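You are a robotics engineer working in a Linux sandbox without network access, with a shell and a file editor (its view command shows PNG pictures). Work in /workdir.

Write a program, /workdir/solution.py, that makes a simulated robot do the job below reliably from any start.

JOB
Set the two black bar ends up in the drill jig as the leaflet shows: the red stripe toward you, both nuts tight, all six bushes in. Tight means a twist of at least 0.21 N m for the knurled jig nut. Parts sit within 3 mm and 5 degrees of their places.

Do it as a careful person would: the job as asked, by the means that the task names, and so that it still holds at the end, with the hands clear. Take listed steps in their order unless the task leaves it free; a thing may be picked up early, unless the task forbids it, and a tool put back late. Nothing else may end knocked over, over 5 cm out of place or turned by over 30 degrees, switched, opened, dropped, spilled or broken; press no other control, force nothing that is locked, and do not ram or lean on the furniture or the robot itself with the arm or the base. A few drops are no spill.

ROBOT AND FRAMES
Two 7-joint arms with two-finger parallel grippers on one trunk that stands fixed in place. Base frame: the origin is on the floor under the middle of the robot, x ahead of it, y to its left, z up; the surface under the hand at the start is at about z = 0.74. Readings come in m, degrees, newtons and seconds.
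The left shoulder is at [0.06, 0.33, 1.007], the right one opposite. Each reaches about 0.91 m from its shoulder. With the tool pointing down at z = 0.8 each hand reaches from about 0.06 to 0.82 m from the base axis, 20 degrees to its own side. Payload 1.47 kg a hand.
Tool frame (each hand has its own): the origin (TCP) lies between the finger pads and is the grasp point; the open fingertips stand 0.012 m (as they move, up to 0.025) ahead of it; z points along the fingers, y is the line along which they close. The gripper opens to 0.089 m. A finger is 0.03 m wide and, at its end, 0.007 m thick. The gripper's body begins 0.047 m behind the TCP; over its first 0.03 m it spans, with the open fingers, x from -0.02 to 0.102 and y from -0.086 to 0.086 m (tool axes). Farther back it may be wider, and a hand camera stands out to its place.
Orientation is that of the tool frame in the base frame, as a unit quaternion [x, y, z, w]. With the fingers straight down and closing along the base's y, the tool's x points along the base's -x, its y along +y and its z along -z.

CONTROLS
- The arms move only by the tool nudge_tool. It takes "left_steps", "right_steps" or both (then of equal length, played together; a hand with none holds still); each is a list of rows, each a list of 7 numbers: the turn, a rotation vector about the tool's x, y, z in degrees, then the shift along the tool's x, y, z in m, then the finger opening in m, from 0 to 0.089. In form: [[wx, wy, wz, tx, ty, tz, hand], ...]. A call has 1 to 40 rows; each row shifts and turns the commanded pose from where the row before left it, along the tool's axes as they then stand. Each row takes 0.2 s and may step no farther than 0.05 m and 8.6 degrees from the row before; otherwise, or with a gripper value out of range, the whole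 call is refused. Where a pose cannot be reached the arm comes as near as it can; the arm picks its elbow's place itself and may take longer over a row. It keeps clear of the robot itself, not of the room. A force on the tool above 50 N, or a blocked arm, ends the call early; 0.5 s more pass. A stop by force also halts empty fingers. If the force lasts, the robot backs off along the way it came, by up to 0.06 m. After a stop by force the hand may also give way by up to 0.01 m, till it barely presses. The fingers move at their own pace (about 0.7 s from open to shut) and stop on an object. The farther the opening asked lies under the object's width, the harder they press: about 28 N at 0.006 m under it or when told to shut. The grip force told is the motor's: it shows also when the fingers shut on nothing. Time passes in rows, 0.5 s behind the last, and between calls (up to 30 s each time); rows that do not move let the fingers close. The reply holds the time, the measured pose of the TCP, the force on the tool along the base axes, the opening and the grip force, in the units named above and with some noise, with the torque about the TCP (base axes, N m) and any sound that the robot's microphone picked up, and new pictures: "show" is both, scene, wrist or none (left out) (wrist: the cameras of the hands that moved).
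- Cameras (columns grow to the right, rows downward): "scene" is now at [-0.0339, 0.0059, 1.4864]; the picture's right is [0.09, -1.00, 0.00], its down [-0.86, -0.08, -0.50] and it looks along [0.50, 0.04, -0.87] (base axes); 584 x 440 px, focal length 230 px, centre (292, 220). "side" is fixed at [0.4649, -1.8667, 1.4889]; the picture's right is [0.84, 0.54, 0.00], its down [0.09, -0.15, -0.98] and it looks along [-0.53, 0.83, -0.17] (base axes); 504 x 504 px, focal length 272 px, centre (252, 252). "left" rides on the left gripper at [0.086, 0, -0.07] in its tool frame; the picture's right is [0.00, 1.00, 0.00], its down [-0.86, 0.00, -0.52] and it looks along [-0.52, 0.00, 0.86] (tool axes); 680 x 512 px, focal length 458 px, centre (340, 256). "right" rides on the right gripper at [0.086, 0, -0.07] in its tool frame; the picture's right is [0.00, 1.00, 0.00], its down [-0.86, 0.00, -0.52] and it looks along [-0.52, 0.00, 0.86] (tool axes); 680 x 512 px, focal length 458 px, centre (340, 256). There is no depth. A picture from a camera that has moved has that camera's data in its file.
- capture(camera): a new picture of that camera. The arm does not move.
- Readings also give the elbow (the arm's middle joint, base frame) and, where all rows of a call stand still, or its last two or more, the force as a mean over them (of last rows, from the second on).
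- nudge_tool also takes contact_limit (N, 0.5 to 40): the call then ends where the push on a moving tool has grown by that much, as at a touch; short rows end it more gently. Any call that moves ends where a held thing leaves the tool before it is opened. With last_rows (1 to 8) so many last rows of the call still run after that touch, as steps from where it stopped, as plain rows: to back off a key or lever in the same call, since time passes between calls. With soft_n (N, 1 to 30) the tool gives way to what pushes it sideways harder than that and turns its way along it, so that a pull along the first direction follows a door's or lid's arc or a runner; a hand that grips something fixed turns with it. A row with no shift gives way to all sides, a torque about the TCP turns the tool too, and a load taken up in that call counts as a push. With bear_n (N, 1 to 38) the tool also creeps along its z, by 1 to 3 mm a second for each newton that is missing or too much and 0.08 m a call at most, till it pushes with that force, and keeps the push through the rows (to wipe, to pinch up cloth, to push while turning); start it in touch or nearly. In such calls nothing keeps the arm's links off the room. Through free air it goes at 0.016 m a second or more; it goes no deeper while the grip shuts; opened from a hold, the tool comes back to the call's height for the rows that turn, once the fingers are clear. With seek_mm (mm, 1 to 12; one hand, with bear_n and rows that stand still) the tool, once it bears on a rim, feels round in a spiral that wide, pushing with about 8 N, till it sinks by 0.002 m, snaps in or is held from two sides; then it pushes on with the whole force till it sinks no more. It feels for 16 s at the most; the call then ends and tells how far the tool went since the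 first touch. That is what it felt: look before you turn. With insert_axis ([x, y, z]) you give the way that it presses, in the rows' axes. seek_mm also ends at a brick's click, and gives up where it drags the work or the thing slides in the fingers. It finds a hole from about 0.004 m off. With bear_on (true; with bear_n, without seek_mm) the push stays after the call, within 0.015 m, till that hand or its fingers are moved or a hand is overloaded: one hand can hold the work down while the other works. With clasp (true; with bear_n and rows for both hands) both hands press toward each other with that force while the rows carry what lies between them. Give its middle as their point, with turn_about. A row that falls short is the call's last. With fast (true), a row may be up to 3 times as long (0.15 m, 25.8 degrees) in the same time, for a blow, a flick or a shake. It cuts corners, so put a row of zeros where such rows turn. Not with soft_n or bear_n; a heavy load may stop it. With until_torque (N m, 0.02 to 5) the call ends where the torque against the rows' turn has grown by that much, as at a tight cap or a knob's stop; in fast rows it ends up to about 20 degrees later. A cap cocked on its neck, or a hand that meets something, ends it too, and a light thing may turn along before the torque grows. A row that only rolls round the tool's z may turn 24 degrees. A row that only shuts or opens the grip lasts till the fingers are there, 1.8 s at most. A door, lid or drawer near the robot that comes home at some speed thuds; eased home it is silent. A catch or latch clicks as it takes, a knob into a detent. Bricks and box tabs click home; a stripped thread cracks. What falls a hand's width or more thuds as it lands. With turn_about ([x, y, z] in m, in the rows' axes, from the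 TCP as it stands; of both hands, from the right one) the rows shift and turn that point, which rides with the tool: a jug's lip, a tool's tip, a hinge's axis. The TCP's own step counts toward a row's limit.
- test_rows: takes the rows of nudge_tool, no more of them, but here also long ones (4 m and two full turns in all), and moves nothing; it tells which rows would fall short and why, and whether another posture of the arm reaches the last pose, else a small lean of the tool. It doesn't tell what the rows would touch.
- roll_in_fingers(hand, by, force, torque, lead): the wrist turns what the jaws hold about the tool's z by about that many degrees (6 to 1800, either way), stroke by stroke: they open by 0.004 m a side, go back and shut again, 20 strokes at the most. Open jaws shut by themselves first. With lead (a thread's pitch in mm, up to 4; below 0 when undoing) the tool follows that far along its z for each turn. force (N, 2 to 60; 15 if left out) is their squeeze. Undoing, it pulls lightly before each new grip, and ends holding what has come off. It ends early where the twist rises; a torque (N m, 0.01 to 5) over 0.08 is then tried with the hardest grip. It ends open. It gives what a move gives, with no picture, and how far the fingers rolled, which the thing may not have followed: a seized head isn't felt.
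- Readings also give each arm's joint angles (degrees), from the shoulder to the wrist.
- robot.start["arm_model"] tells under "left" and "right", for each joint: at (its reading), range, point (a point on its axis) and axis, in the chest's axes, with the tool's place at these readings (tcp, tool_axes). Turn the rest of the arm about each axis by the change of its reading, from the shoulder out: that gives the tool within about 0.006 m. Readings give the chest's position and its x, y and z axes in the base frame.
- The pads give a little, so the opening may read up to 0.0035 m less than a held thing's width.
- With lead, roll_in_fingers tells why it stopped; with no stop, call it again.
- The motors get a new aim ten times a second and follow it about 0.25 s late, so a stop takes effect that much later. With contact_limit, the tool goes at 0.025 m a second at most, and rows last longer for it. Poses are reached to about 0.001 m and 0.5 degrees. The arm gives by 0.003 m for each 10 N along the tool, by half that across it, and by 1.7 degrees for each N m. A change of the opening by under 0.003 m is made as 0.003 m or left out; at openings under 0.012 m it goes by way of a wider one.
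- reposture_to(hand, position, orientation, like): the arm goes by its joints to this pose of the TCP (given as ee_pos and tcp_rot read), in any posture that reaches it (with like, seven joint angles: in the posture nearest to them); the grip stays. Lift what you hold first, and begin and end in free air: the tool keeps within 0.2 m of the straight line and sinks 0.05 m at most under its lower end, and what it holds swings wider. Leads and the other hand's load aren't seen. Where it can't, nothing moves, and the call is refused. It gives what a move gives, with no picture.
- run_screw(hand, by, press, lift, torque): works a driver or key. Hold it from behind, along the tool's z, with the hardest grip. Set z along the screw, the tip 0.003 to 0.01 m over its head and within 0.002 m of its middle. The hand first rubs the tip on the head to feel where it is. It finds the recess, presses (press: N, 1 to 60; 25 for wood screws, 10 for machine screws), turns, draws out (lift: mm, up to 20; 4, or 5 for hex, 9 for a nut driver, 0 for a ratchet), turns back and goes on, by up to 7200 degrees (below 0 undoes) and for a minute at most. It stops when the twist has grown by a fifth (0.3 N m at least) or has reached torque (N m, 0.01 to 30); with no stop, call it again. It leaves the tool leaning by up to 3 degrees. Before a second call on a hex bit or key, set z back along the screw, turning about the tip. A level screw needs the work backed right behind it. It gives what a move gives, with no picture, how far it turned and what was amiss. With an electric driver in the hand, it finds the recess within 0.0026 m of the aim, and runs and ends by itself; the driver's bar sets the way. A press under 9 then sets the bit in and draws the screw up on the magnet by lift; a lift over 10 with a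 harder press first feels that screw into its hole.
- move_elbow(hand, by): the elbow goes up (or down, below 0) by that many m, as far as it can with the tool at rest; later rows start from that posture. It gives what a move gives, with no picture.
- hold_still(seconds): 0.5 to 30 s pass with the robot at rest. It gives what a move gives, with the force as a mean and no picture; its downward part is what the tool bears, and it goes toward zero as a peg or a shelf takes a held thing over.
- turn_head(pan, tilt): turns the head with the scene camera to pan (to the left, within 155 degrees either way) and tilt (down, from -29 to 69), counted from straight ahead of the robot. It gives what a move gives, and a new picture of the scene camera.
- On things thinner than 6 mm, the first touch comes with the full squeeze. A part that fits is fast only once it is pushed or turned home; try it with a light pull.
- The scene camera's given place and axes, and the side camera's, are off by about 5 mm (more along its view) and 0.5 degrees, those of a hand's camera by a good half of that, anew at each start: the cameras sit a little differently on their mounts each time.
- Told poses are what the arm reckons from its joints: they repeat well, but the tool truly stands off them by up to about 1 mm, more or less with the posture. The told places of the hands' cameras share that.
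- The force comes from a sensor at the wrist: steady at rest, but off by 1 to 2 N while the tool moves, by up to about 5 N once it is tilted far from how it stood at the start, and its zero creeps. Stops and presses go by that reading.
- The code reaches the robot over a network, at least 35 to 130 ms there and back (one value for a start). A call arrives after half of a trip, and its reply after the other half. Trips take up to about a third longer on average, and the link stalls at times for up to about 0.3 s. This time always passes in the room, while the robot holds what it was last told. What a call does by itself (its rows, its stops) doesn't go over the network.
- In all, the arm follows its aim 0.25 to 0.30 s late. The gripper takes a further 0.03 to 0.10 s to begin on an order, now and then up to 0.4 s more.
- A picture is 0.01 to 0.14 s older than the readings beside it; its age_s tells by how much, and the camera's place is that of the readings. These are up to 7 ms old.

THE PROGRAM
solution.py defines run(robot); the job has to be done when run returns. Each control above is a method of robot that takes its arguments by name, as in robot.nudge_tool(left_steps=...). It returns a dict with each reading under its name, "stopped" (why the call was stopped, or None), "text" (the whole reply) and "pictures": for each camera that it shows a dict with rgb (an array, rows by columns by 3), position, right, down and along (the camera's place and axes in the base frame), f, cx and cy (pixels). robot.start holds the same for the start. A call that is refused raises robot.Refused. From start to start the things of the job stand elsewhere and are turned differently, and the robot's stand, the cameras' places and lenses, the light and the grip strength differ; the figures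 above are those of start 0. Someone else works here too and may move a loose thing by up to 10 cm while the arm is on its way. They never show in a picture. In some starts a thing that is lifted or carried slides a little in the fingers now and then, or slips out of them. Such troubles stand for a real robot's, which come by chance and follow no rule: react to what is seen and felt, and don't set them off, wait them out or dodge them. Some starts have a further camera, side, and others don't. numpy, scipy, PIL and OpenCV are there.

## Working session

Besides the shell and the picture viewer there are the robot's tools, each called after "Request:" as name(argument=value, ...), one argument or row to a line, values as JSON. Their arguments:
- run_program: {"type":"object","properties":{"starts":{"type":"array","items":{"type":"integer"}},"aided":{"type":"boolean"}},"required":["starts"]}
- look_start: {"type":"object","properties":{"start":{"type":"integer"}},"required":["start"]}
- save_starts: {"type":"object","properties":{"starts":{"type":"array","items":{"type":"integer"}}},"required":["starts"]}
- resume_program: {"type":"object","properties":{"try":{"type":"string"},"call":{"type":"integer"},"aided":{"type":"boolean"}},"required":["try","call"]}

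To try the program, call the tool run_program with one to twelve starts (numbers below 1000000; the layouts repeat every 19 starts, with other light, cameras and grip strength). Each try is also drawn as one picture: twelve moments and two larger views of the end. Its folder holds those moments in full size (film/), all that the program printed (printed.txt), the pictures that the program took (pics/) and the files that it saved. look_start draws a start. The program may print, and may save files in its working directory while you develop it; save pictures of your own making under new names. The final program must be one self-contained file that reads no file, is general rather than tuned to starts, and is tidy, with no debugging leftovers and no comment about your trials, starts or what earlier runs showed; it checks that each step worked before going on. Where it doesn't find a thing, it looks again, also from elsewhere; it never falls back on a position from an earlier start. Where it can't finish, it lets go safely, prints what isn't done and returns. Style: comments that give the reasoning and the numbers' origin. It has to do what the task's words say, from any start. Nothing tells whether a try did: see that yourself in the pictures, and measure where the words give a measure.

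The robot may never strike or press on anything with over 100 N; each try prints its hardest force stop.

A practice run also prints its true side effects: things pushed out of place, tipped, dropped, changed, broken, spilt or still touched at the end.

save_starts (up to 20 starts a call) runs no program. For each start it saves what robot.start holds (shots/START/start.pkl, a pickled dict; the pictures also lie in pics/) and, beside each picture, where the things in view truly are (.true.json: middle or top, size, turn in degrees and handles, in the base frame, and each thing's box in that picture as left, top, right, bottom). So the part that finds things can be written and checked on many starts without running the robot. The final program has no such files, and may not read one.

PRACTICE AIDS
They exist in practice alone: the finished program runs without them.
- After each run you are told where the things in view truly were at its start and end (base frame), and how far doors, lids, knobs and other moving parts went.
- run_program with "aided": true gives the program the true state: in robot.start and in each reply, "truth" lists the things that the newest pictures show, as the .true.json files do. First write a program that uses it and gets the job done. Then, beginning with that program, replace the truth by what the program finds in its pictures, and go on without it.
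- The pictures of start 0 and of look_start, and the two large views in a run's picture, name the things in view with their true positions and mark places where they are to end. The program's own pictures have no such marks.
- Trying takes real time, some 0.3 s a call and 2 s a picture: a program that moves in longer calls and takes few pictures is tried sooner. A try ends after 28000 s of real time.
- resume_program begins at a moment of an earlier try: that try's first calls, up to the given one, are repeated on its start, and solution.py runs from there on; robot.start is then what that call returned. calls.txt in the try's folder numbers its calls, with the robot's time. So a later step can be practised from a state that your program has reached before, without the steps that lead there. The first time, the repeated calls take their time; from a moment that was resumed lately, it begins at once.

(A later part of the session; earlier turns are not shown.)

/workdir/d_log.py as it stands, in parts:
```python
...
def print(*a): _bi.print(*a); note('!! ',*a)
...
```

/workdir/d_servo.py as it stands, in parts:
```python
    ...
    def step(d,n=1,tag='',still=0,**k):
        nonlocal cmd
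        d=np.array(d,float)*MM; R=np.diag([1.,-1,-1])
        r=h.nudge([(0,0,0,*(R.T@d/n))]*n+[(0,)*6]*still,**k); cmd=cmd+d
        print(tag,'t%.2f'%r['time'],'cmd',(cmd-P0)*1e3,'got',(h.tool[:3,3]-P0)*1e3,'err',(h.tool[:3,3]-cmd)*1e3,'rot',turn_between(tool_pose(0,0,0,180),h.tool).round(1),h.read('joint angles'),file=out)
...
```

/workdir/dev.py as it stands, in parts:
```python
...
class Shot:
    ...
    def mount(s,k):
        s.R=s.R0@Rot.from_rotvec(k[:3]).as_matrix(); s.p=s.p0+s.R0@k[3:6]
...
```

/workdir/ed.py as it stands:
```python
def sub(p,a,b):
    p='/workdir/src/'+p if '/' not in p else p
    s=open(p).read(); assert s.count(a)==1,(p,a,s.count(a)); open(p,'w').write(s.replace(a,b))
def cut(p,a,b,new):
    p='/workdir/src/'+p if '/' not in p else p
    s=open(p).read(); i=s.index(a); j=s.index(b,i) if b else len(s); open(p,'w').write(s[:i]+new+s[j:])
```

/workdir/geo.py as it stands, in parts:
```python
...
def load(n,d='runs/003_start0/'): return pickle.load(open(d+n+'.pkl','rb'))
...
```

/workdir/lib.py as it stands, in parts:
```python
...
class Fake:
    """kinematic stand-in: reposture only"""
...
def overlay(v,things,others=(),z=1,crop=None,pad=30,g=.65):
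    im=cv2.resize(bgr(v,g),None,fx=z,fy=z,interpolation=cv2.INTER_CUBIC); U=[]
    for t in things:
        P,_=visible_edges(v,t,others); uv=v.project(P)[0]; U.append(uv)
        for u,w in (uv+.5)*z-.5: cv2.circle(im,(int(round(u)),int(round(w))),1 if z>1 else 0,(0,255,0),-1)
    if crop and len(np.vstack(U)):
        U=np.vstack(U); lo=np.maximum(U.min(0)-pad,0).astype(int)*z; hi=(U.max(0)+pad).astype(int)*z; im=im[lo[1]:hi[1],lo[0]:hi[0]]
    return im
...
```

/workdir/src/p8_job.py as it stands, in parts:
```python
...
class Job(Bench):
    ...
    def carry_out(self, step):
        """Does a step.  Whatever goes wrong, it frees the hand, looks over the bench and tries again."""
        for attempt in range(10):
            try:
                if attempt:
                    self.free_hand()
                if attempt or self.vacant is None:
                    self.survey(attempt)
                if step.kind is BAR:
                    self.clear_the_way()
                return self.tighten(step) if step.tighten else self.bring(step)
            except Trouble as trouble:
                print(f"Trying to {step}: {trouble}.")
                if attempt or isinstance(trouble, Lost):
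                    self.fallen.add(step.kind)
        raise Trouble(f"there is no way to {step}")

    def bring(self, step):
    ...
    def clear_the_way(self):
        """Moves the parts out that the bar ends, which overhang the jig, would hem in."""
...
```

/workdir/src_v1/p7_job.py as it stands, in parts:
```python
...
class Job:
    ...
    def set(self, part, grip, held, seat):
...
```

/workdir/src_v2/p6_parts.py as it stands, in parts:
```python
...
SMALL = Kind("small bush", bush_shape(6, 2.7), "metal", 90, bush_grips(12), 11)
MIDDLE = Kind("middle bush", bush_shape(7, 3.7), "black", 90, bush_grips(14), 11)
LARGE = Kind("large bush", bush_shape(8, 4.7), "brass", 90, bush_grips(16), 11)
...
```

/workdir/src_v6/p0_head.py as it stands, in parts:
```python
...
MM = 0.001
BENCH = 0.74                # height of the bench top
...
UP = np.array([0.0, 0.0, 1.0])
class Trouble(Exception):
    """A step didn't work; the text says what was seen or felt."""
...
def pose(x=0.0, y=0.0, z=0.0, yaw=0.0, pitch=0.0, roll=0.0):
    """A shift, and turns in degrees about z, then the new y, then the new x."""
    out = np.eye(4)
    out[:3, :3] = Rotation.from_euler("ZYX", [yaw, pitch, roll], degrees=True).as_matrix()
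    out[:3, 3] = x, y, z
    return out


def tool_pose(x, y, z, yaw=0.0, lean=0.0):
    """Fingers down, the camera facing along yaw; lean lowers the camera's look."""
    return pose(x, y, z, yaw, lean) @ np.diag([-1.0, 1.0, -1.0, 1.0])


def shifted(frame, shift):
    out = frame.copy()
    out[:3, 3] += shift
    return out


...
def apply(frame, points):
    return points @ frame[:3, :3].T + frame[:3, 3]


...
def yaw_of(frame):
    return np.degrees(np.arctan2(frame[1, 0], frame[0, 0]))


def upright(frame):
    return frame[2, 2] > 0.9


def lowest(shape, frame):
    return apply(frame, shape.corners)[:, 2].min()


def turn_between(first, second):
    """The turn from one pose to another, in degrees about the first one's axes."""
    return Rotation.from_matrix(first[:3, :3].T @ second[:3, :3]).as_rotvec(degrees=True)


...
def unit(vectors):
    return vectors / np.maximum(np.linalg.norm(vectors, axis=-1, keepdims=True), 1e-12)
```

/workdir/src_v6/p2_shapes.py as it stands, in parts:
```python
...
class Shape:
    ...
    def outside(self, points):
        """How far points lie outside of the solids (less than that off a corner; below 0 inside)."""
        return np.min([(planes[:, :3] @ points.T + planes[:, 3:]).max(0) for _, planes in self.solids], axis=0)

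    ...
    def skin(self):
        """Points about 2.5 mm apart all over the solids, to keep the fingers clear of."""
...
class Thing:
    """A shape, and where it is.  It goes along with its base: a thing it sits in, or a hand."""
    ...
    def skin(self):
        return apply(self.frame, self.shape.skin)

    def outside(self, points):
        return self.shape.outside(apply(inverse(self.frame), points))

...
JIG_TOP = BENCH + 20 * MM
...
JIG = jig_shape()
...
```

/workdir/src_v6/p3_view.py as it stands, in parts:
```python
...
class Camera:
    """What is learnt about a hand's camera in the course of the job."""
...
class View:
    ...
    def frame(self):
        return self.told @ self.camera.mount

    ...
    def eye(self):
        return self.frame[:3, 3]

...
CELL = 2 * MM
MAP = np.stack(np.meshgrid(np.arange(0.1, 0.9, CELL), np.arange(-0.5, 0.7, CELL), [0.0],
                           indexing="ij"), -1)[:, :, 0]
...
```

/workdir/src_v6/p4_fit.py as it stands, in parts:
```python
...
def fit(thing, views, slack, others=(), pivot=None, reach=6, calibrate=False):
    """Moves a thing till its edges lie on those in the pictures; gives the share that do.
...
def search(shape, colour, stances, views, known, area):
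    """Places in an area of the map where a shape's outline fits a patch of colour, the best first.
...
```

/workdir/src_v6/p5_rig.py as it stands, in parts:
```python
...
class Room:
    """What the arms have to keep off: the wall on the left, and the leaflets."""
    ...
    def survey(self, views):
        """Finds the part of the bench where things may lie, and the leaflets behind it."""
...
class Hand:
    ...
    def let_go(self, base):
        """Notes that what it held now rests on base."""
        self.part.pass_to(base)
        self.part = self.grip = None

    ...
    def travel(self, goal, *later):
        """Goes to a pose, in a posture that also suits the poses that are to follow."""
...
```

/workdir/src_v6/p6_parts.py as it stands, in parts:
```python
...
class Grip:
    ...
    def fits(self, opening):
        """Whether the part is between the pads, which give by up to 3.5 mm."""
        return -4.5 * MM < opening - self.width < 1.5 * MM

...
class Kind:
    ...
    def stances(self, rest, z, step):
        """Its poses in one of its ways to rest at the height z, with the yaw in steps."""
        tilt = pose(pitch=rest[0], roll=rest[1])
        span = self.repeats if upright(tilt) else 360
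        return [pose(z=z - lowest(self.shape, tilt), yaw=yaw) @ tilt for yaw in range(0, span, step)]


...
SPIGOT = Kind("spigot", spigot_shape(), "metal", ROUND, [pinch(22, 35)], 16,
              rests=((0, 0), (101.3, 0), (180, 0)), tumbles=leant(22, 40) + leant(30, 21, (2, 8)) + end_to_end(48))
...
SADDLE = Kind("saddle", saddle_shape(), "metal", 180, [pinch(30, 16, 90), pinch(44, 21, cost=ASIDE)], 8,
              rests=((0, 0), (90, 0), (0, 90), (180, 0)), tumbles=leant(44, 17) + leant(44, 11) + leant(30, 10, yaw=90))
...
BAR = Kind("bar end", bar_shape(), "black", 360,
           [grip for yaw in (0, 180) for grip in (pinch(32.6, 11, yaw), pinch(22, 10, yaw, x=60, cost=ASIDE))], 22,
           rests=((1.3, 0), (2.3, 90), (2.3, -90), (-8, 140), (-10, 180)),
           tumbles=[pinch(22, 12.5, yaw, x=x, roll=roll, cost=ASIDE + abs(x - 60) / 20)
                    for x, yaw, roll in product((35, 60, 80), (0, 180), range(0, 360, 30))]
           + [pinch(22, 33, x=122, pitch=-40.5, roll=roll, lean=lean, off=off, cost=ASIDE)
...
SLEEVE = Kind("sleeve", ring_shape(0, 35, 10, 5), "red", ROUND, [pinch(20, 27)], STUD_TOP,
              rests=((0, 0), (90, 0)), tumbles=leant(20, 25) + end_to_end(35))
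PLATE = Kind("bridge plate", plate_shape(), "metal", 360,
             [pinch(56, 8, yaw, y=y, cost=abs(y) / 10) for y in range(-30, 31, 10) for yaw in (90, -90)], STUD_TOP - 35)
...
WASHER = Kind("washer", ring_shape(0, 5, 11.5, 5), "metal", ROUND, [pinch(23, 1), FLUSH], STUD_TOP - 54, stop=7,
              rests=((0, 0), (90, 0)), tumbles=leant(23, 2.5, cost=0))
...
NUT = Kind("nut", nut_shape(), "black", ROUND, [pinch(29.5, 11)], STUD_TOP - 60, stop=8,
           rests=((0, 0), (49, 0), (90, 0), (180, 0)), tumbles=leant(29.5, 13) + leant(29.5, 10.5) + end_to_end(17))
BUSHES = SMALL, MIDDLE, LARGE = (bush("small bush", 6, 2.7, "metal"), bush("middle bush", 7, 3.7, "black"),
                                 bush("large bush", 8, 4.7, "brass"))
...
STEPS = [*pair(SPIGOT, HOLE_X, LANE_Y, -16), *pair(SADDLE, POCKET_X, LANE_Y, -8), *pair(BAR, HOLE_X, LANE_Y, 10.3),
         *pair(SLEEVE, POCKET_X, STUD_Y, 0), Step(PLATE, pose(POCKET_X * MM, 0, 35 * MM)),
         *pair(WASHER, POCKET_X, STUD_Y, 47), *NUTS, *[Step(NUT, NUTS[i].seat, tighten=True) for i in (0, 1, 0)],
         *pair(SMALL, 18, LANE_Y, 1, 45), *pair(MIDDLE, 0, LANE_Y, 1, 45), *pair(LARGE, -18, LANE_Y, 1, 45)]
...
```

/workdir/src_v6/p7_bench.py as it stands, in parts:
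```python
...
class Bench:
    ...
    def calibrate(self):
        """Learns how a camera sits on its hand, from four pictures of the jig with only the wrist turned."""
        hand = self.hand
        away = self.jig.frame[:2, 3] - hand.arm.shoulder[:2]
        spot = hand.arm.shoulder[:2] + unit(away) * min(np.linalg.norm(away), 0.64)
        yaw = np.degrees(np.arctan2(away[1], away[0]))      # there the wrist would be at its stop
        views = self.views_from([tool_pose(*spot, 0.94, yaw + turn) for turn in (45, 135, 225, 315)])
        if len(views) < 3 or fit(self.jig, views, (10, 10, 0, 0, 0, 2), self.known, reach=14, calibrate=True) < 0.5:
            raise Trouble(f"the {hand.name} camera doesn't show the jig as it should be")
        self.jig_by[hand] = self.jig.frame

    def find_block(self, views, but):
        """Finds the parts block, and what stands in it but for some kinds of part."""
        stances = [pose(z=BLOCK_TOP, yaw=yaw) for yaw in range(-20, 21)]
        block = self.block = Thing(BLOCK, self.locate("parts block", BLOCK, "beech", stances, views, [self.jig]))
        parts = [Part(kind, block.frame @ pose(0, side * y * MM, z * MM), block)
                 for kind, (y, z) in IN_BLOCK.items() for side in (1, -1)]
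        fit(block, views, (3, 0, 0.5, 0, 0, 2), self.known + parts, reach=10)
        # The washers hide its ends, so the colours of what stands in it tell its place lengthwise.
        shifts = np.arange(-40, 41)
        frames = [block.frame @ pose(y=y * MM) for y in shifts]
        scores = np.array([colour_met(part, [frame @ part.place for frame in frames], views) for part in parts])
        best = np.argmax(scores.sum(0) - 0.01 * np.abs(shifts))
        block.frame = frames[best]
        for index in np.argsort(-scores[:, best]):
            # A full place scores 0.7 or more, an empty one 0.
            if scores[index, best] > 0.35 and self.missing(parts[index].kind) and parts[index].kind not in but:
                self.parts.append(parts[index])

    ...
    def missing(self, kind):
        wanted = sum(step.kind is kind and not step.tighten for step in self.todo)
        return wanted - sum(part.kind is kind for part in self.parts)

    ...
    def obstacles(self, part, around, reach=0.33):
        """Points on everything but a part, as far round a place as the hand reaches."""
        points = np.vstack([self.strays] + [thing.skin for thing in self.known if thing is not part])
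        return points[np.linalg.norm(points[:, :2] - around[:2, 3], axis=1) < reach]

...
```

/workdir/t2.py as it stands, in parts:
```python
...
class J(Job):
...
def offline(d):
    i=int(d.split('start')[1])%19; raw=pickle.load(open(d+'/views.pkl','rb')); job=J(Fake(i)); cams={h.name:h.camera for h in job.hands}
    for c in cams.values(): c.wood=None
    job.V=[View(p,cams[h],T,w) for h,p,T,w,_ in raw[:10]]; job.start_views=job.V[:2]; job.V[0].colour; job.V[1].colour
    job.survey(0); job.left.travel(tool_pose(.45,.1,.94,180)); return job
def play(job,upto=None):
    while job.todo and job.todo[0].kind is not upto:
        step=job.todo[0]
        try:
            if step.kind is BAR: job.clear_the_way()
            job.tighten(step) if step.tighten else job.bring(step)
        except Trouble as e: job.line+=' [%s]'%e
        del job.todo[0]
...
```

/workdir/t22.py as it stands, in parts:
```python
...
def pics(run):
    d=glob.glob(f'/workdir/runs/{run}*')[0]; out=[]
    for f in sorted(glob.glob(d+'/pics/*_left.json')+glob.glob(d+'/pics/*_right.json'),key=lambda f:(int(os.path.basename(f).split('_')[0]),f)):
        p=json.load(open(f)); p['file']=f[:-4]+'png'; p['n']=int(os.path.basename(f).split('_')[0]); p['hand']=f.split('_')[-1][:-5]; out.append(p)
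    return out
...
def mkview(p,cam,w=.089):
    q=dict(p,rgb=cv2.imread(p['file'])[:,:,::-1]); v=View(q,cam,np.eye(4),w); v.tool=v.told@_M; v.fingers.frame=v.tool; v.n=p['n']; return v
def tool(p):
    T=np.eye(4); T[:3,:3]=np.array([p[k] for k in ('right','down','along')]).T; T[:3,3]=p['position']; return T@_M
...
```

View /workdir/v/a.png

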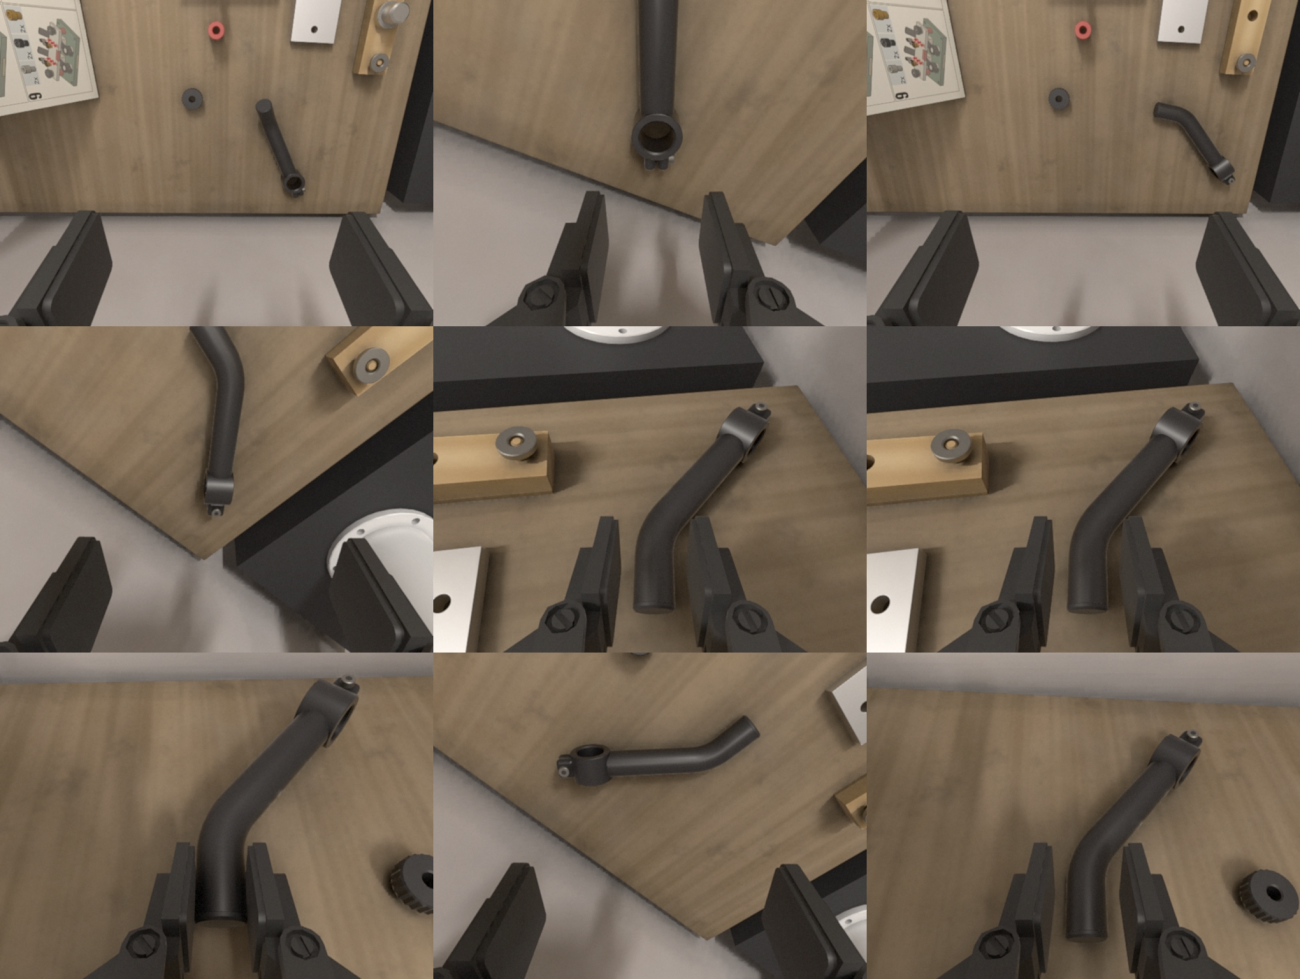

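```bash
cd /workdir && export OPENBLAS_NUM_THREADS=1 && python3 t22.py 019_start67 | cut -c1-900; python3 t22.py 019_start69 | tr ' ' '\n' | tail -n 24 | tr '\n' ' '; cat t12.py
```

```text
0l(458,445,1015) 0r(390,36,1084) 6l(470,341,1079) 8l(470,79,1079) 11l(470,-48,1079) 13l(470,202,1079) 16l(499,114,939) 18l(500,113,939) 21l(501,114,939) 23l(500,115,939) 29l(470,343,1079) 31l(470,78,1079) 34l(470,-49,1079) 36l(469,202,1079) 39l(505,114,939) 41l(507,113,939) 44l(507,115,939) 46l(506,116,939) 52l(470,345,1079) 54l(470,78,1079) 57l(470,-48,1079) 59l(470,202,1079) 62l(600,345,1079) 64l(600,78,1079) 67l(600,202,1079) 70l(505,109,939) 72l(506,109,939) 75l(507,111,939) 77l(506,112,939) 82l(470,349,1079) 85l(469,79,1079) 87l(470,-48,1079) 90l(470,201,1079) 92l(330,350,1079) 95l(330,78,1079) 97l(329,-48,1079) 99l(330,202,1079) 105l(343,236,891) 107l(342,235,827) 117l(470,147,824) 128l(469,147,819) 133l(333,-65,891) 135l(334,-65,826) 145l(470,77,823) 155l(469,76,818) 161l(562,298,865) 163l(563,298,799) 172l(521,147,804) 180l(521,146,812) 185l(538,-24,865) 188l(539,-24,799) 196l(52
930l(488,182,880) 932l(488,182,880) 935l(487,181,880) 937l(488,181,880) 940l(299,83,881) 942l(298,83,880) 944l(299,83,880) 946l(298,83,880) 949l(500,73,880) 951l(500,72,880) 953l(500,72,880) 955l(500,72,880) 958l(533,256,880) 960l(533,256,880) 962l(532,255,880) 964l(532,256,880) 970l(470,401,1080) 972l(470,80,1080) 974l(470,-51,1080) 976l(470,200,1080) 979l(507,269,880) 981l(506,269,880) 983l(506,269,880) 985l(507,269,880) from t2 import *
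import copy
rng=np.random.default_rng(int(sys.argv[1]))
starts=sys.argv[2].split(',')
kinds=[SPIGOT,SADDLE,BAR,SLEEVE,WASHER,NUT,SMALL,LARGE]
if len(sys.argv)>3: kinds=[k for k in kinds if k.name[:3] in sys.argv[3].split(',')]
for s in starts:
    d=glob.glob(f'runs/01[45]_start{s}')[0]
    job=offline(d)
    for kind in kinds:
        job.line=''; play(job,kind)
        for rest in kind.rests[1:]+((kind.rests[0],) if kind in (WASHER,SMALL) else ()):
            for rep in range(2):
                part=[p for p in job.parts if p.kind is kind][0]
                saved=[(p,p.base,p.place.copy()) for p in job.parts]; parts=list(job.parts); seated=list(job.seated)
                st=kind.stances(rest,BENCH,15); pts=cKDTree(job.obstacles(part,job.jig.frame,1)[:,:2])
                for _ in range(3000):
                    c=job.jig.frame[:3,3]*(1,1,0)+np.r_[rng.uniform(-.15,.12),rng.uniform(-.1,.35),0]
                    F=shifted(st[rng.integers(len(st))],c); sk=apply(F,kind.shape.skin)
                    ij=((sk-MAP[0,0])[:,:2]/CELL).round().astype(int)
                    if (ij>=0).all() and (ij<job.room.area.shape).all() and job.room.area[ij[:,0],ij[:,1]].all() and pts.query(sk[:,:2])[0].min()>.002: break
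                gap=pts.query(sk[:,:2])[0].min()
                part.base=None; part.frame=F; job.parts=[p for p in parts if p.kind is not kind]+[part]
                job.parts=list(parts); job.seated=list(seated); others=[p for p in parts if p.kind is kind and p is not part]
                for o in others: o.kind=PLATE if False else o.kind
                job.line=''; t0=time.time()
                # force choice of this part
                for o in others: o.kind=Kind('x',o.shape,'metal',360,[],0)
                try: job.bring(job.todo[0]); res='ok'
                except Trouble as e:
                    res='FAIL '+str(e)
                    if job.hand.part: job.hand.let_go(None)
                for o in others: o.kind=kind
                print(s,kind.name,rest,(c[:2]*1e3).round(),'gap %.0f'%(gap*1e3),res,job.line,'%.0fs'%(time.time()-t0),flush=True)
                job.parts=parts; job.seated=seated
                for p,b,pl in saved: p.base=b; p.place=pl
```

```bash
cd /workdir && export OPENBLAS_NUM_THREADS=1 && cat > t23.py <<'EOF'
from t22 import *
P=pics('019_start67'); cam=Camera(); camr=Camera()
V=[mkview(p,cam if p['hand']=='left' else camr) for p in P[:10]]; V[0].colour; V[1].colour
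room=Room(V[:2]); room.survey(V[2:6]+V[:2])
F=search(JIG,'green',[pose(z=JIG_TOP,yaw=a) for a in range(-20,21,2)],V[2:6],[],room.area)[0]; print(F[:3,3],yaw_of(F))
jig=Thing(JIG,F); ims=[overlay(v,[jig]) for v in V[6:8]]
for k in range(4):
    q=fit(jig,V[6:10],(10,10,0,0,0,2),[jig],reach=14,calibrate=True); print(q,jig.frame[:3,3],yaw_of(jig.frame),cam.mount[:3,3],turn_between(np.eye(4),cam.mount))
    if k==0: ims+=[overlay(v,[jig]) for v in V[6:8]]
cv2.imwrite('v/a.png',np.vstack([np.hstack(ims[:2]),np.hstack(ims[2:])]))
for reach in (20,28,40):
    cam.mount=np.eye(4); jig.frame=F
    q=fit(jig,V[6:10],(10,10,0,0,0,2),[jig],reach=reach,calibrate=True); print(reach,q,jig.frame[:3,3],yaw_of(jig.frame),cam.mount[:3,3],turn_between(np.eye(4),cam.mount))
for d in sorted(glob.glob('runs/018_*')):
    f=[f for f in pickle.load(open(d+'/fits.pkl','rb')) if f['who']=='calibrate']
    print(d[-2:],*['%.2f %s %s'%(g['share'],(g['mount'][:3,3]*1e3).round(1),turn_between(np.eye(4),g['mount']).round(1)) for g in f])
EOF
python3 t23.py
```

```text
[0.5   0.114 0.76 ] 0.0
0.4838235294117647 [0.5014 0.1155 0.76  ] -0.18267112845421338 [-0.0006 -0.0005  0.0013] [0.0808 0.467  0.2829]
0.4888558692421991 [0.502  0.1149 0.76  ] -0.1518758896877598 [-0.0003 -0.0002  0.0018] [0.026  0.4995 0.298 ]
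0.5168539325842697 [0.5025 0.1146 0.76  ] -0.14230241749269745 [ 0.0003 -0.0001  0.002 ] [-0.0388  0.4274  0.2287]
0.5108614232209738 [0.5025 0.1146 0.76  ] -0.11689731174141432 [ 0.0004 -0.0001  0.002 ] [-0.0623  0.4282  0.2198]
20 0.5126865671641792 [0.5024 0.1147 0.76  ] -0.15699906517059442 [ 0.0004 -0.0001  0.002 ] [-0.0121  0.4006  0.2204]
28 0.9553706505295008 [0.5068 0.1102 0.76  ] -0.1455055238943604 [0.0034 0.0053 0.0051] [0.1095 0.3699 0.1619]
40 0.9546142208774584 [0.5068 0.1102 0.76  ] -0.14762841563600942 [0.0033 0.0053 0.0051] [0.106  0.3826 0.169 ]
46 0.97 [-0.5 -3.1 -0.3] [0.1 0.3 0.1] 0.92 [2.4 0.3 2.1] [-0.1 -0.3 -0.2]
47 0.96 [ 1.1 -0.2 -2.1] [-0.2 -0.1 -0.1]
48 0.99 [ 3.3 -2.4  1.4] [ 0. -0. -0.]
49 0.98 [-0.2  0.4 -5.5] [-0.  -0.1 -0.1] 0.90 [ 1.9  2.4 -2.3] [-0.  0. -0.]
50 0.96 [2.4 1.3 0. ] [-0.1 -0.2 -0.1]
51 0.97 [ 1.1 -2.5 -1.9] [ 0.2 -0.1 -0.2] 0.89 [-0.5 -2.4  2.8] [0.3 0.1 0.1]
52 0.96 [ 6.  -2.3  0.5] [ 0.1 -0.2 -0.2] 0.96 [-0.5 -1.3  2.8] [0.1 0.1 0.1]
53 0.97 [ 2.5  1.  -1.1] [-0.1 -0.1 -0. ] 0.95 [ 0.3  3.2 -1.5] [-0.2  0.1  0.1]
54 0.96 [ 3.7 -4.7 -5.2] [ 0.  -0.1 -0.1] 0.96 [-0.4 -0.1 -0.2] [-0.1 -0.2 -0.2]
55 0.95 [-1.4  2.4 -0.1] [ 0.2 -0.1 -0.1]
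56 0.97 [-2.4  0.6 -4.2] [ 0.1 -0.3 -0.1]
57 0.97 [1.1 2.1 2.2] [-0.3  0.3  0.2] 0.92 [ 4.1 -0.8  3.8] [-0.  -0.1 -0.1]
```

View /workdir/v/a.png

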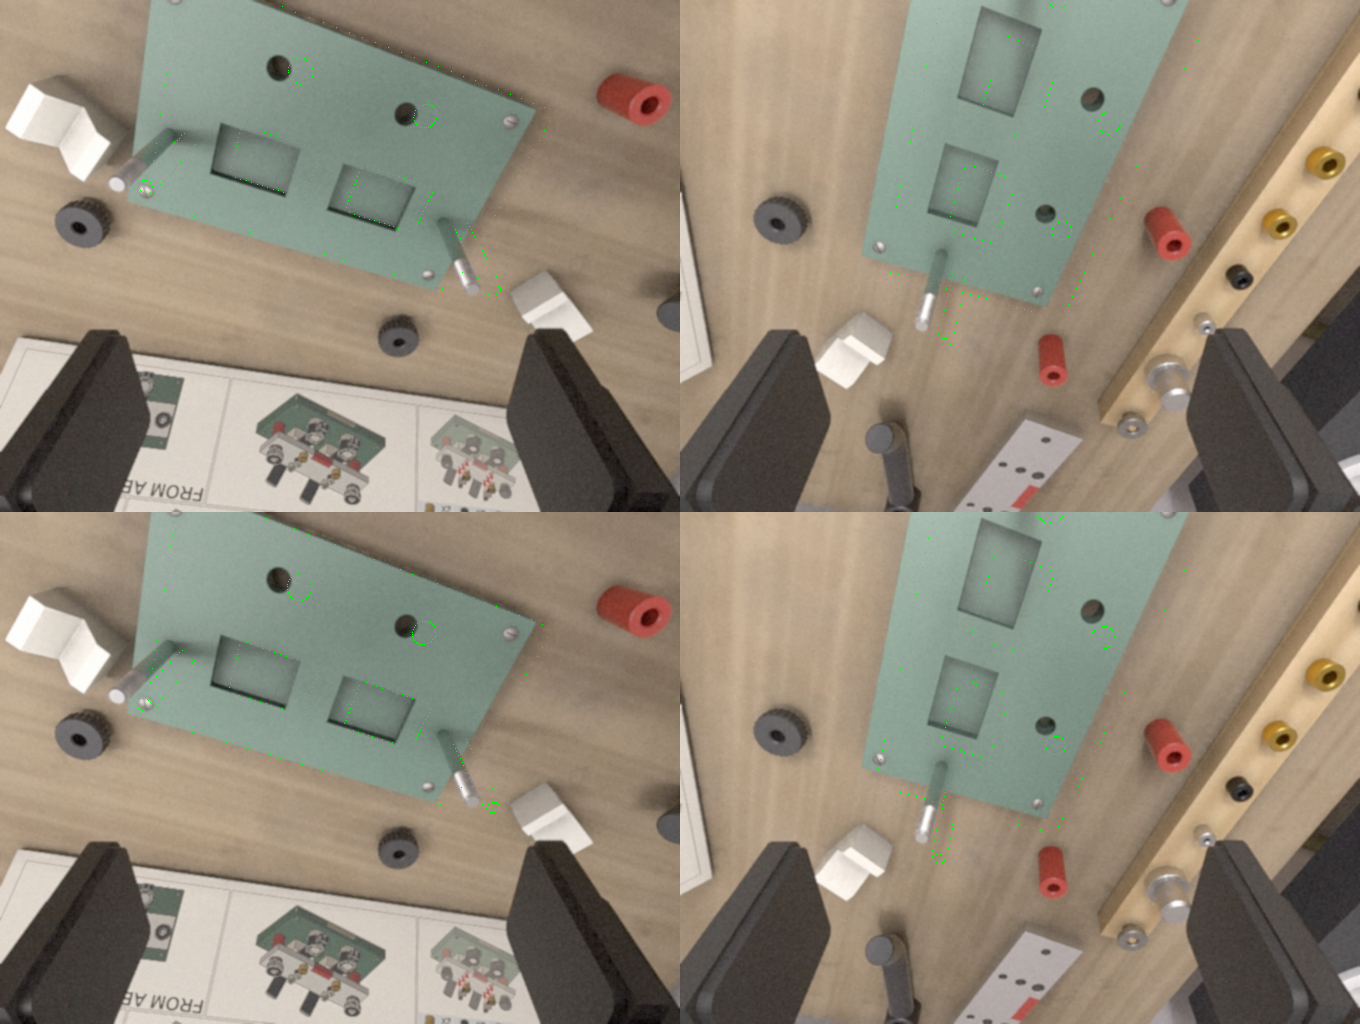

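```bash
cd /workdir && export OPENBLAS_NUM_THREADS=1 && python3 - <<'EOF'
from ed import *
cut('p7_bench.py','        if len(views) < 3 or fit(self.jig','    def find_block','''        rough = self.jig.frame
        # Search ever wider: 8 mm of mounting error make 30 px.  A true fit meets about 0.9 of the edges, a false one half.
        for reach in (14, 28, 42, 56) if len(views) > 2 else ():
            if fit(self.jig, views, (10, 10, 0, 0, 0, 2), self.known, reach=reach, calibrate=True) > 0.7:
                self.jig_by[hand] = self.jig.frame
                return
            self.jig.frame, hand.camera.mount = rough, np.eye(4)
        raise Trouble(f"the {hand.name} camera doesn't show the jig as it should be")

''')
sub('p7_bench.py','''        # Search ever wider: 8 mm of mounting error make 30 px.  A true fit meets about 0.9 of the edges, a false one half.
''','''        # The search widens, since a mount that is 8 mm off makes 30 px.
        # A true fit meets about 0.9 of the edges, a false one half of them.
''')
sub('p8_job.py','if attempt or isinstance(trouble, Lost):','if isinstance(trouble, Lost) or attempt and not self.missing(step.kind):')
import pickle,glob
print(sorted(round(float(f['share']),2) for d in glob.glob('runs/01[4-8]_*') for f in pickle.load(open(d+'/fits.pkl','rb')) if f['who']=='calibrate')[:12])
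EOF
python3 t22.py 019_start64 | cut -c1-1300
```

```text
[0.88, 0.89, 0.9, 0.9, 0.91, 0.91, 0.91, 0.92, 0.92, 0.92, 0.92, 0.92]
0l(385,257,1065) 0r(380,-90,1081) 5l(470,302,1080) 8l(470,80,1080) 11l(470,-51,1080) 13l(470,200,1080) 16l(457,60,940) 18l(456,60,940) 21l(456,60,940) 23l(456,60,940) 27r(457,61,940) 30r(458,60,941) 32r(458,61,940) 35r(457,62,940) 40r(246,199,891) 43r(247,199,828) 53r(420,94,825) 62r(419,94,821) 68r(240,-101,891) 70r(240,-101,828) 81r(419,25,824) 90r(419,24,820) 97l(285,387,866) 100l(285,387,800) 111l(471,97,871) 114l(471,97,910) 118l(470,301,1080) 121l(470,80,1080) 123l(470,-51,1080) 125l(470,200,1080) 130l(578,65,880) 132l(577,65,880) 135l(577,65,880) 137l(578,65,880) 141l(313,-208,880) 143l(311,-208,880) 145l(311,-208,880) 148l(312,-209,880) 153l(578,65,870) 155l(578,66,800) 164l(341,-79,800) 174l(340,-80,866) 176l(339,-79,800) 187l(469,301,1080) 189l(470,80,1080) 192l(470,-50,1080) 194l(470,200,1080) 196l(600,301,1080) 198l(600,80,1080) 200l(600,200,1080) 204l(312,-208,880) 206l(311,-209,880) 208l(311,-209,880) 210l(312,-209,880) 214l(320,-68,880) 216l(318,-68,880) 218l(319,-69,880) 220l(320,-69,880) 225l(319,-68,866) 227l(319,-68,800) 236l(472,97,805) 244l(472,97,814) 249l(313,-208,866) 251l(313,-208,800) 260l(471,29,805) 269l(472,26,815) 275l(448,408,861) 277l(449,408,820) 286l(421,96,833) 296l(421,96,823) 301l(478,-191,860) 303l(479,-191,819) 312l(421,26,833) 319l(421,26,8
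```

```bash
cd /workdir && export OPENBLAS_NUM_THREADS=1 && cat > t24.py <<'EOF'
from t22 import *
from t2 import J,play
def from_pics(run):
    i=int(run.split('start')[1])%19; P=pics(run); job=J(Fake(i)); cams={h.name:h.camera for h in job.hands}
    for c in cams.values(): c.wood=None
    job.V=[mkview(p,cams[p['hand']]) for p in P[:10]]; job.start_views=job.V[:2]; job.V[0].colour; job.V[1].colour
    job.survey(0); job.left.travel(tool_pose(.45,.1,.94,180)); job.P=P; job.cams=cams; return job
def resurvey(job,lo,hi,attempt=1):
    P=[p for p in job.P if lo<=p['n']<=hi]
    job.overview=lambda a:[mkview(p,job.cams[p['hand']]) for p in P if tool(p)[2,3]>1.05]
    job.close_views=lambda spot,h:[mkview(p,job.cams[p['hand']]) for p in P if abs(tool(p)[2,3]-h)<.003 and np.linalg.norm((tool(p)[:3,3]-spot)[:2])<.03][:4]
    job.survey(attempt); del job.overview,job.close_views
def save(job,name):
    j=dict(job.__dict__)
    for k in ('V','P','start_views','cams'): j.pop(k,None)
    G={k:v for k,v in globals().items() if isinstance(v,(Kind,Shape,type))}
    G.update({'step%d'%i:s for i,s in enumerate(STEPS)}); G.update({'shape '+s.kind.name:s.kind.shape for s in STEPS}); ids={id(v):k for k,v in G.items()}
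    class Pk(pickle.Pickler):
        def persistent_id(s,o): return ids.get(id(o))
    os.makedirs('st',exist_ok=True); Pk(open(f'st/{name}.pkl','wb')).dump(j)
def load(name):
    G={k:v for k,v in globals().items() if isinstance(v,(Kind,Shape,type))}
    G.update({'step%d'%i:s for i,s in enumerate(STEPS)}); G.update({'shape '+s.kind.name:s.kind.shape for s in STEPS})
    class U(pickle.Unpickler):
        def persistent_load(s,k): return G[k]
    job=J.__new__(J); job.__dict__.update(U(open(f'st/{name}.pkl','rb')).load()); return job
if __name__=='__main__':
    for run,kind,lo,hi,name in (('019_start62',BAR,219,255,'62a'),('019_start62',BAR,390,424,'62b'),('019_start58',PLATE,247,254,'58'),('019_start69',SMALL,970,985,'69')):
        if name not in sys.argv[1:]: continue
        job=from_pics(run); play(job,kind); job.fallen={kind} if kind is not PLATE else set(); resurvey(job,lo,hi); save(job,name)
        for p in job.parts:
            if p.kind is kind: print(name,p,(p.frame[:3,3]*1e3).round(1),p.frame[2,:3].round(3),'yaw',round(yaw_of(p.frame),1),'low',round(lowest(p.shape,p.frame)*1e3,1))
        job.line=''
        try: job.bring(job.todo[0]); print('ok',job.line)
        except Trouble as e: print('FAIL',e,job.line)
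EOF
(python3 t24.py 62a 58 > o1.txt 2>&1 &); python3 t24.py 62b 69 > o2.txt 2>&1; sleep 20; cat o1.txt o2.txt; python3 - <<'EOF'
from t22 import *
for p in pics('019_start62'):
    if p['n'] in (260,262,332,335,343,459,461): print(p['n'],tool(p)[:3].round(3).tolist())
EOF
```

```text
62a bar end [254.6 388.7 756.2] [-0.061 -0.995  0.076] yaw -52.4 low 740.0
62a bar end [ 537.6 -128.   741.4] [-0.034 -0.009  0.999] yaw -142.4 low 740.0
FAIL the left arm finds no clear way to [0.362 0.274 0.91 ]  bar:lL60>(280,380)
58 bridge plate [348.5 138.7 740.5] [0. 0. 1.] yaw 3.8 low 740.5
FAIL no hand can take the bridge plate 
62b bar end [458.8 400.6 757.2] [-0.066 -0.996  0.059] yaw -134.5 low 740.0
62b bar end [ 537.7 -128.   741.4] [-0.033 -0.011  0.999] yaw -142.4 low 740.0
FAIL no hand can take the bar end 
69 small bush [298.1  83.  751.1] [-0. -0.  1.] yaw -0.5 low 751.1
69 small bush [492.8 269.1 746.8] [ 1.   -0.   -0.01] yaw 4.2 low 740.6
FAIL no hand can take the small bush 
260 [[-0.509, 0.21, -0.835, 0.366], [0.022, 0.973, 0.232, 0.299], [0.86, 0.1, -0.5, 0.858]]
262 [[-0.47, 0.2, -0.86, 0.369], [0.025, 0.977, 0.214, 0.305], [0.882, 0.08, -0.464, 0.804]]
332 [[-0.513, 0.206, -0.833, 0.366], [0.019, 0.973, 0.228, 0.299], [0.858, 0.101, -0.503, 0.858]]
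335 [[-0.49, 0.199, -0.849, 0.368], [0.038, 0.978, 0.207, 0.305], [0.871, 0.07, -0.486, 0.808]]
343 [[0.011, 0.997, 0.081, 0.396], [0.472, -0.076, 0.878, 0.277], [0.882, 0.028, -0.471, 0.788]]
459 [[-0.05, 0.992, 0.114, 0.384], [0.501, -0.074, 0.862, 0.278], [0.864, 0.101, -0.494, 0.858]]
461 [[-0.058, 0.992, 0.114, 0.391], [0.466, -0.074, 0.882, 0.276], [0.883, 0.104, -0.458, 0.803]]
```

```bash
cd /workdir && export OPENBLAS_NUM_THREADS=1 && python3 - <<'EOF'
from ed import *
sub('p6_parts.py','rests=((1.3, 0), (2.3, 90), (2.3, -90),','rests=((1.3, 0), (3.6, 85.7), (3.6, -85.7),')
EOF
cat > t25.py <<'EOF'
# saves a state before each kind's first step, for each layout
from t24 import *
from t2 import offline
for i in range(19,38):
    if i%2!=int(sys.argv[1]): continue
    job=offline(glob.glob(f'runs/01[45]_start{i}')[0])
    for kind in (SPIGOT,SADDLE,BAR,SLEEVE,PLATE,WASHER,NUT,SMALL,MIDDLE,LARGE):
        play(job,kind)
        save(job,f'L{i%19}_{kind.name[:3]}')
EOF
(python3 t25.py 0 > o1.txt 2>&1 &); python3 t25.py 1 > o2.txt 2>&1; sleep 30; cat o1.txt o2.txt; ls st | wc -l; python3 - <<'EOF'
from lib import *
for r in BAR.rests: print(r,pose(pitch=r[0],roll=r[1])[2,:3])
EOF
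```

```text
194
(1.3, 0) [-0.0227  0.      0.9997]
(3.6, 85.7) [-0.0628  0.9952  0.0748]
(3.6, -85.7) [-0.0628 -0.9952  0.0748]
(-8, 140) [ 0.1392  0.6365 -0.7586]
(-10, 180) [ 0.1736  0.     -0.9848]
```

```bash
cd /workdir && export OPENBLAS_NUM_THREADS=1 && cat > t26.py <<'EOF'
# Monte Carlo of the planner: case n -> a moved or dropped part
from t24 import *
KINDS=(SPIGOT,SADDLE,BAR,SLEEVE,PLATE,WASHER,NUT,SMALL,MIDDLE,LARGE)
def case(n):
    rng=np.random.default_rng(n); moved=n%3==0
    kind=rng.choice([SADDLE,BAR,BAR,SLEEVE,PLATE,PLATE,NUT]) if moved else rng.choice(KINDS); L=rng.integers(19)
    job=load(f'L{L}_{kind.name[:3]}'); job.line=''
    if kind is BAR: job.clear_the_way()
    if kind is not PLATE and rng.random()<.5: job.bring(job.todo[0]); del job.todo[0]
    part=max((p for p in job.parts if p.kind is kind),key=lambda p:p.frame[1,3]); F0=part.frame
    O=job.obstacles(part,job.jig.frame,1); O=O[O[:,2]<BENCH+.035]
    pts=cKDTree(O[:,:2]); solids=[t for t in job.known if t is not part]; mid=kind.shape.skin.mean(0)
    seat=((job.plate if kind in BUSHES else job.jig).frame@job.todo[0].seat)[:3,3]
    for _ in range(5000):
        if moved:
            rest=kind.rests[rng.integers(1,3)] if kind is BAR and rng.random()<.4 else kind.rests[0]
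            a=rng.uniform(0,6.3); c=apply(F0,mid)+rng.uniform(.04,.1)*np.r_[np.cos(a),np.sin(a),0]; yaw=yaw_of(F0)+rng.uniform(-15,15); least=.008
        else:
            rest=kind.rests[0] if kind in (PLATE,WASHER) else kind.rests[min(1,len(kind.rests)-1)] if rng.random()<.4 else kind.rests[rng.integers(min(4,len(kind.rests)))]
            if kind is BAR and rest[1]>100: rest=kind.rests[2]
            c=apply(F0,mid); c=c+(seat-c)*rng.uniform(0,1)**2+rng.normal(size=3)*(.02 if kind in (PLATE,BAR,SADDLE) else .045); yaw=yaw_of(F0)+rng.normal()*25 if kind is PLATE else rng.uniform(0,360); least=.001
        F=pose(yaw=yaw)@kind.stances(rest,BENCH,360)[0]; F=shifted(F,(c-apply(F,mid))*(1,1,0)); sk=apply(F,kind.shape.skin)
        ij=((sk-MAP[0,0])[:,:2]/CELL).round().astype(int)
        if (ij>=0).all() and (ij<job.room.area.shape).all() and job.room.area[ij[:,0],ij[:,1]].all() and pts.query(sk[:,:2])[0].min()>least and min(t.outside(sk[::5]).min() for t in solids)>0: break
    else: return None
    if not moved and kind.repeats<=90 and not upright(F) and abs(F[2,2])<.5 and rng.random()<.4:   # rolls on till it meets something
        way=np.cross(F[:3,2],UP)*rng.choice([-1,1]); way=unit(way)
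        for s in range(1,80):
            if pts.query((sk+way*s*MM)[:,:2])[0].min()<.001: F=shifted(F,way*(s-1)*MM); break
    part.base=None; part.frame=F
    for o in job.parts:
        if o.kind is kind and o is not part: o.kind=Kind('x',o.shape,'metal',360,[],0)
    job.line=''; job.about='%d L%d %s %s %s (%d,%d) gap %.0f'%(n,L,'moved' if moved else 'fell',kind.name,rest,*(part.skin.mean(0)[:2]*1e3),pts.query(part.skin[:,:2])[0].min()*1e3)
    return job,part
def trial(n):
    c=case(n)
    if not c: return
    job,part=c; t0=time.time(); errs=[]
    for attempt in range(1,5):
        try:
            job.attempt=attempt
            if job.hand.part: job.hand.let_go(None)
            job.bring(job.todo[0]); res='ok'; break
        except Trouble as e:
            errs.append(str(e)[:40]); res='FAIL'
            if 'no hand' in str(e): break
    print(job.about,res,job.line,errs or '','%.0fs'%(time.time()-t0),flush=True)
if __name__=='__main__':
    a=sys.argv[1:]
    for n in (range(*map(int,a[0].split(':'))) if ':' in a[0] else map(int,a)): trial(n)
EOF
(timeout 1700 python3 t26.py 0:240:2 > o1.txt 2>&1 &); timeout 1700 python3 t26.py 1:240:2 > o2.txt 2>&1; sleep 60; cat o1.txt o2.txt | wc -l; cat o1.txt o2.txt | grep -v ' ok ' | sort -n
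```

```text
Still running in the background as job /tmp/bash_jobs.1000/1b356e49d865 (pid 7579).
```

```bash
cd /workdir && cat /tmp/bash_jobs.1000/1b356e49d865/stdout | cut -c1-230; echo; cat o1.txt o2.txt | grep ' ok ' | grep '\[' | cut -c1-230; cat o1.txt o2.txt | awk '{k=$3" "$4; n[k]++; if($0~/FAIL/) f[k]++} END{for(k in n) print k,n[k],f[k]+0}' | sort
```

```text
240
43 L12 fell washer (0, 0) (298,-49) gap 1 FAIL  ['no hand can take the washer'] 1s
61 L7 fell bridge plate (0, 0) (358,92) gap 6 FAIL  nut:l0>(620,60) ['no hand can take the bridge plate'] 6s
73 L9 fell middle bush (90, 0) (427,126) gap 5 FAIL  ['no hand can take the middle bush'] 3s
119 L18 fell bridge plate (0, 0) (404,91) gap 9 FAIL  ['no hand can take the bridge plate'] 2s
139 L7 fell bridge plate (0, 0) (354,105) gap 11 FAIL  nut:l0>(620,60) ['no hand can take the bridge plate'] 6s
169 L9 fell large bush (90, 0) (324,85) gap 1 FAIL  ['no hand can take the large bush'] 3s
177 L9 moved bridge plate (0, 0) (404,50) gap 8 FAIL  ['no hand can take the bridge plate'] 1s
227 L9 fell bridge plate (0, 0) (409,95) gap 2 FAIL  ['no hand can take the bridge plate'] 1s
239 L0 fell middle bush (90, 0) (426,-11) gap 12 FAIL  ['no hand can take the middle bush'] 3s

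198 L15 moved bar end (3.6, 85.7) (576,256) gap 77 ok  bar:lL6>(680,220 side) bar:lL60>(560,240) bar:lL60>(560,240) bar:l2 ['the left arm finds no clear way to [0.45'] 18s
fell bar 7 0
fell bridge 16 4
fell large 15 1
fell middle 16 2
fell nut 13 0
fell saddle 14 0
fell sleeve 12 0
fell small 26 0
fell spigot 14 0
fell washer 27 1
moved bar 25 0
moved bridge 19 1
moved nut 14 0
moved saddle 13 0
moved sleeve 9 0
```

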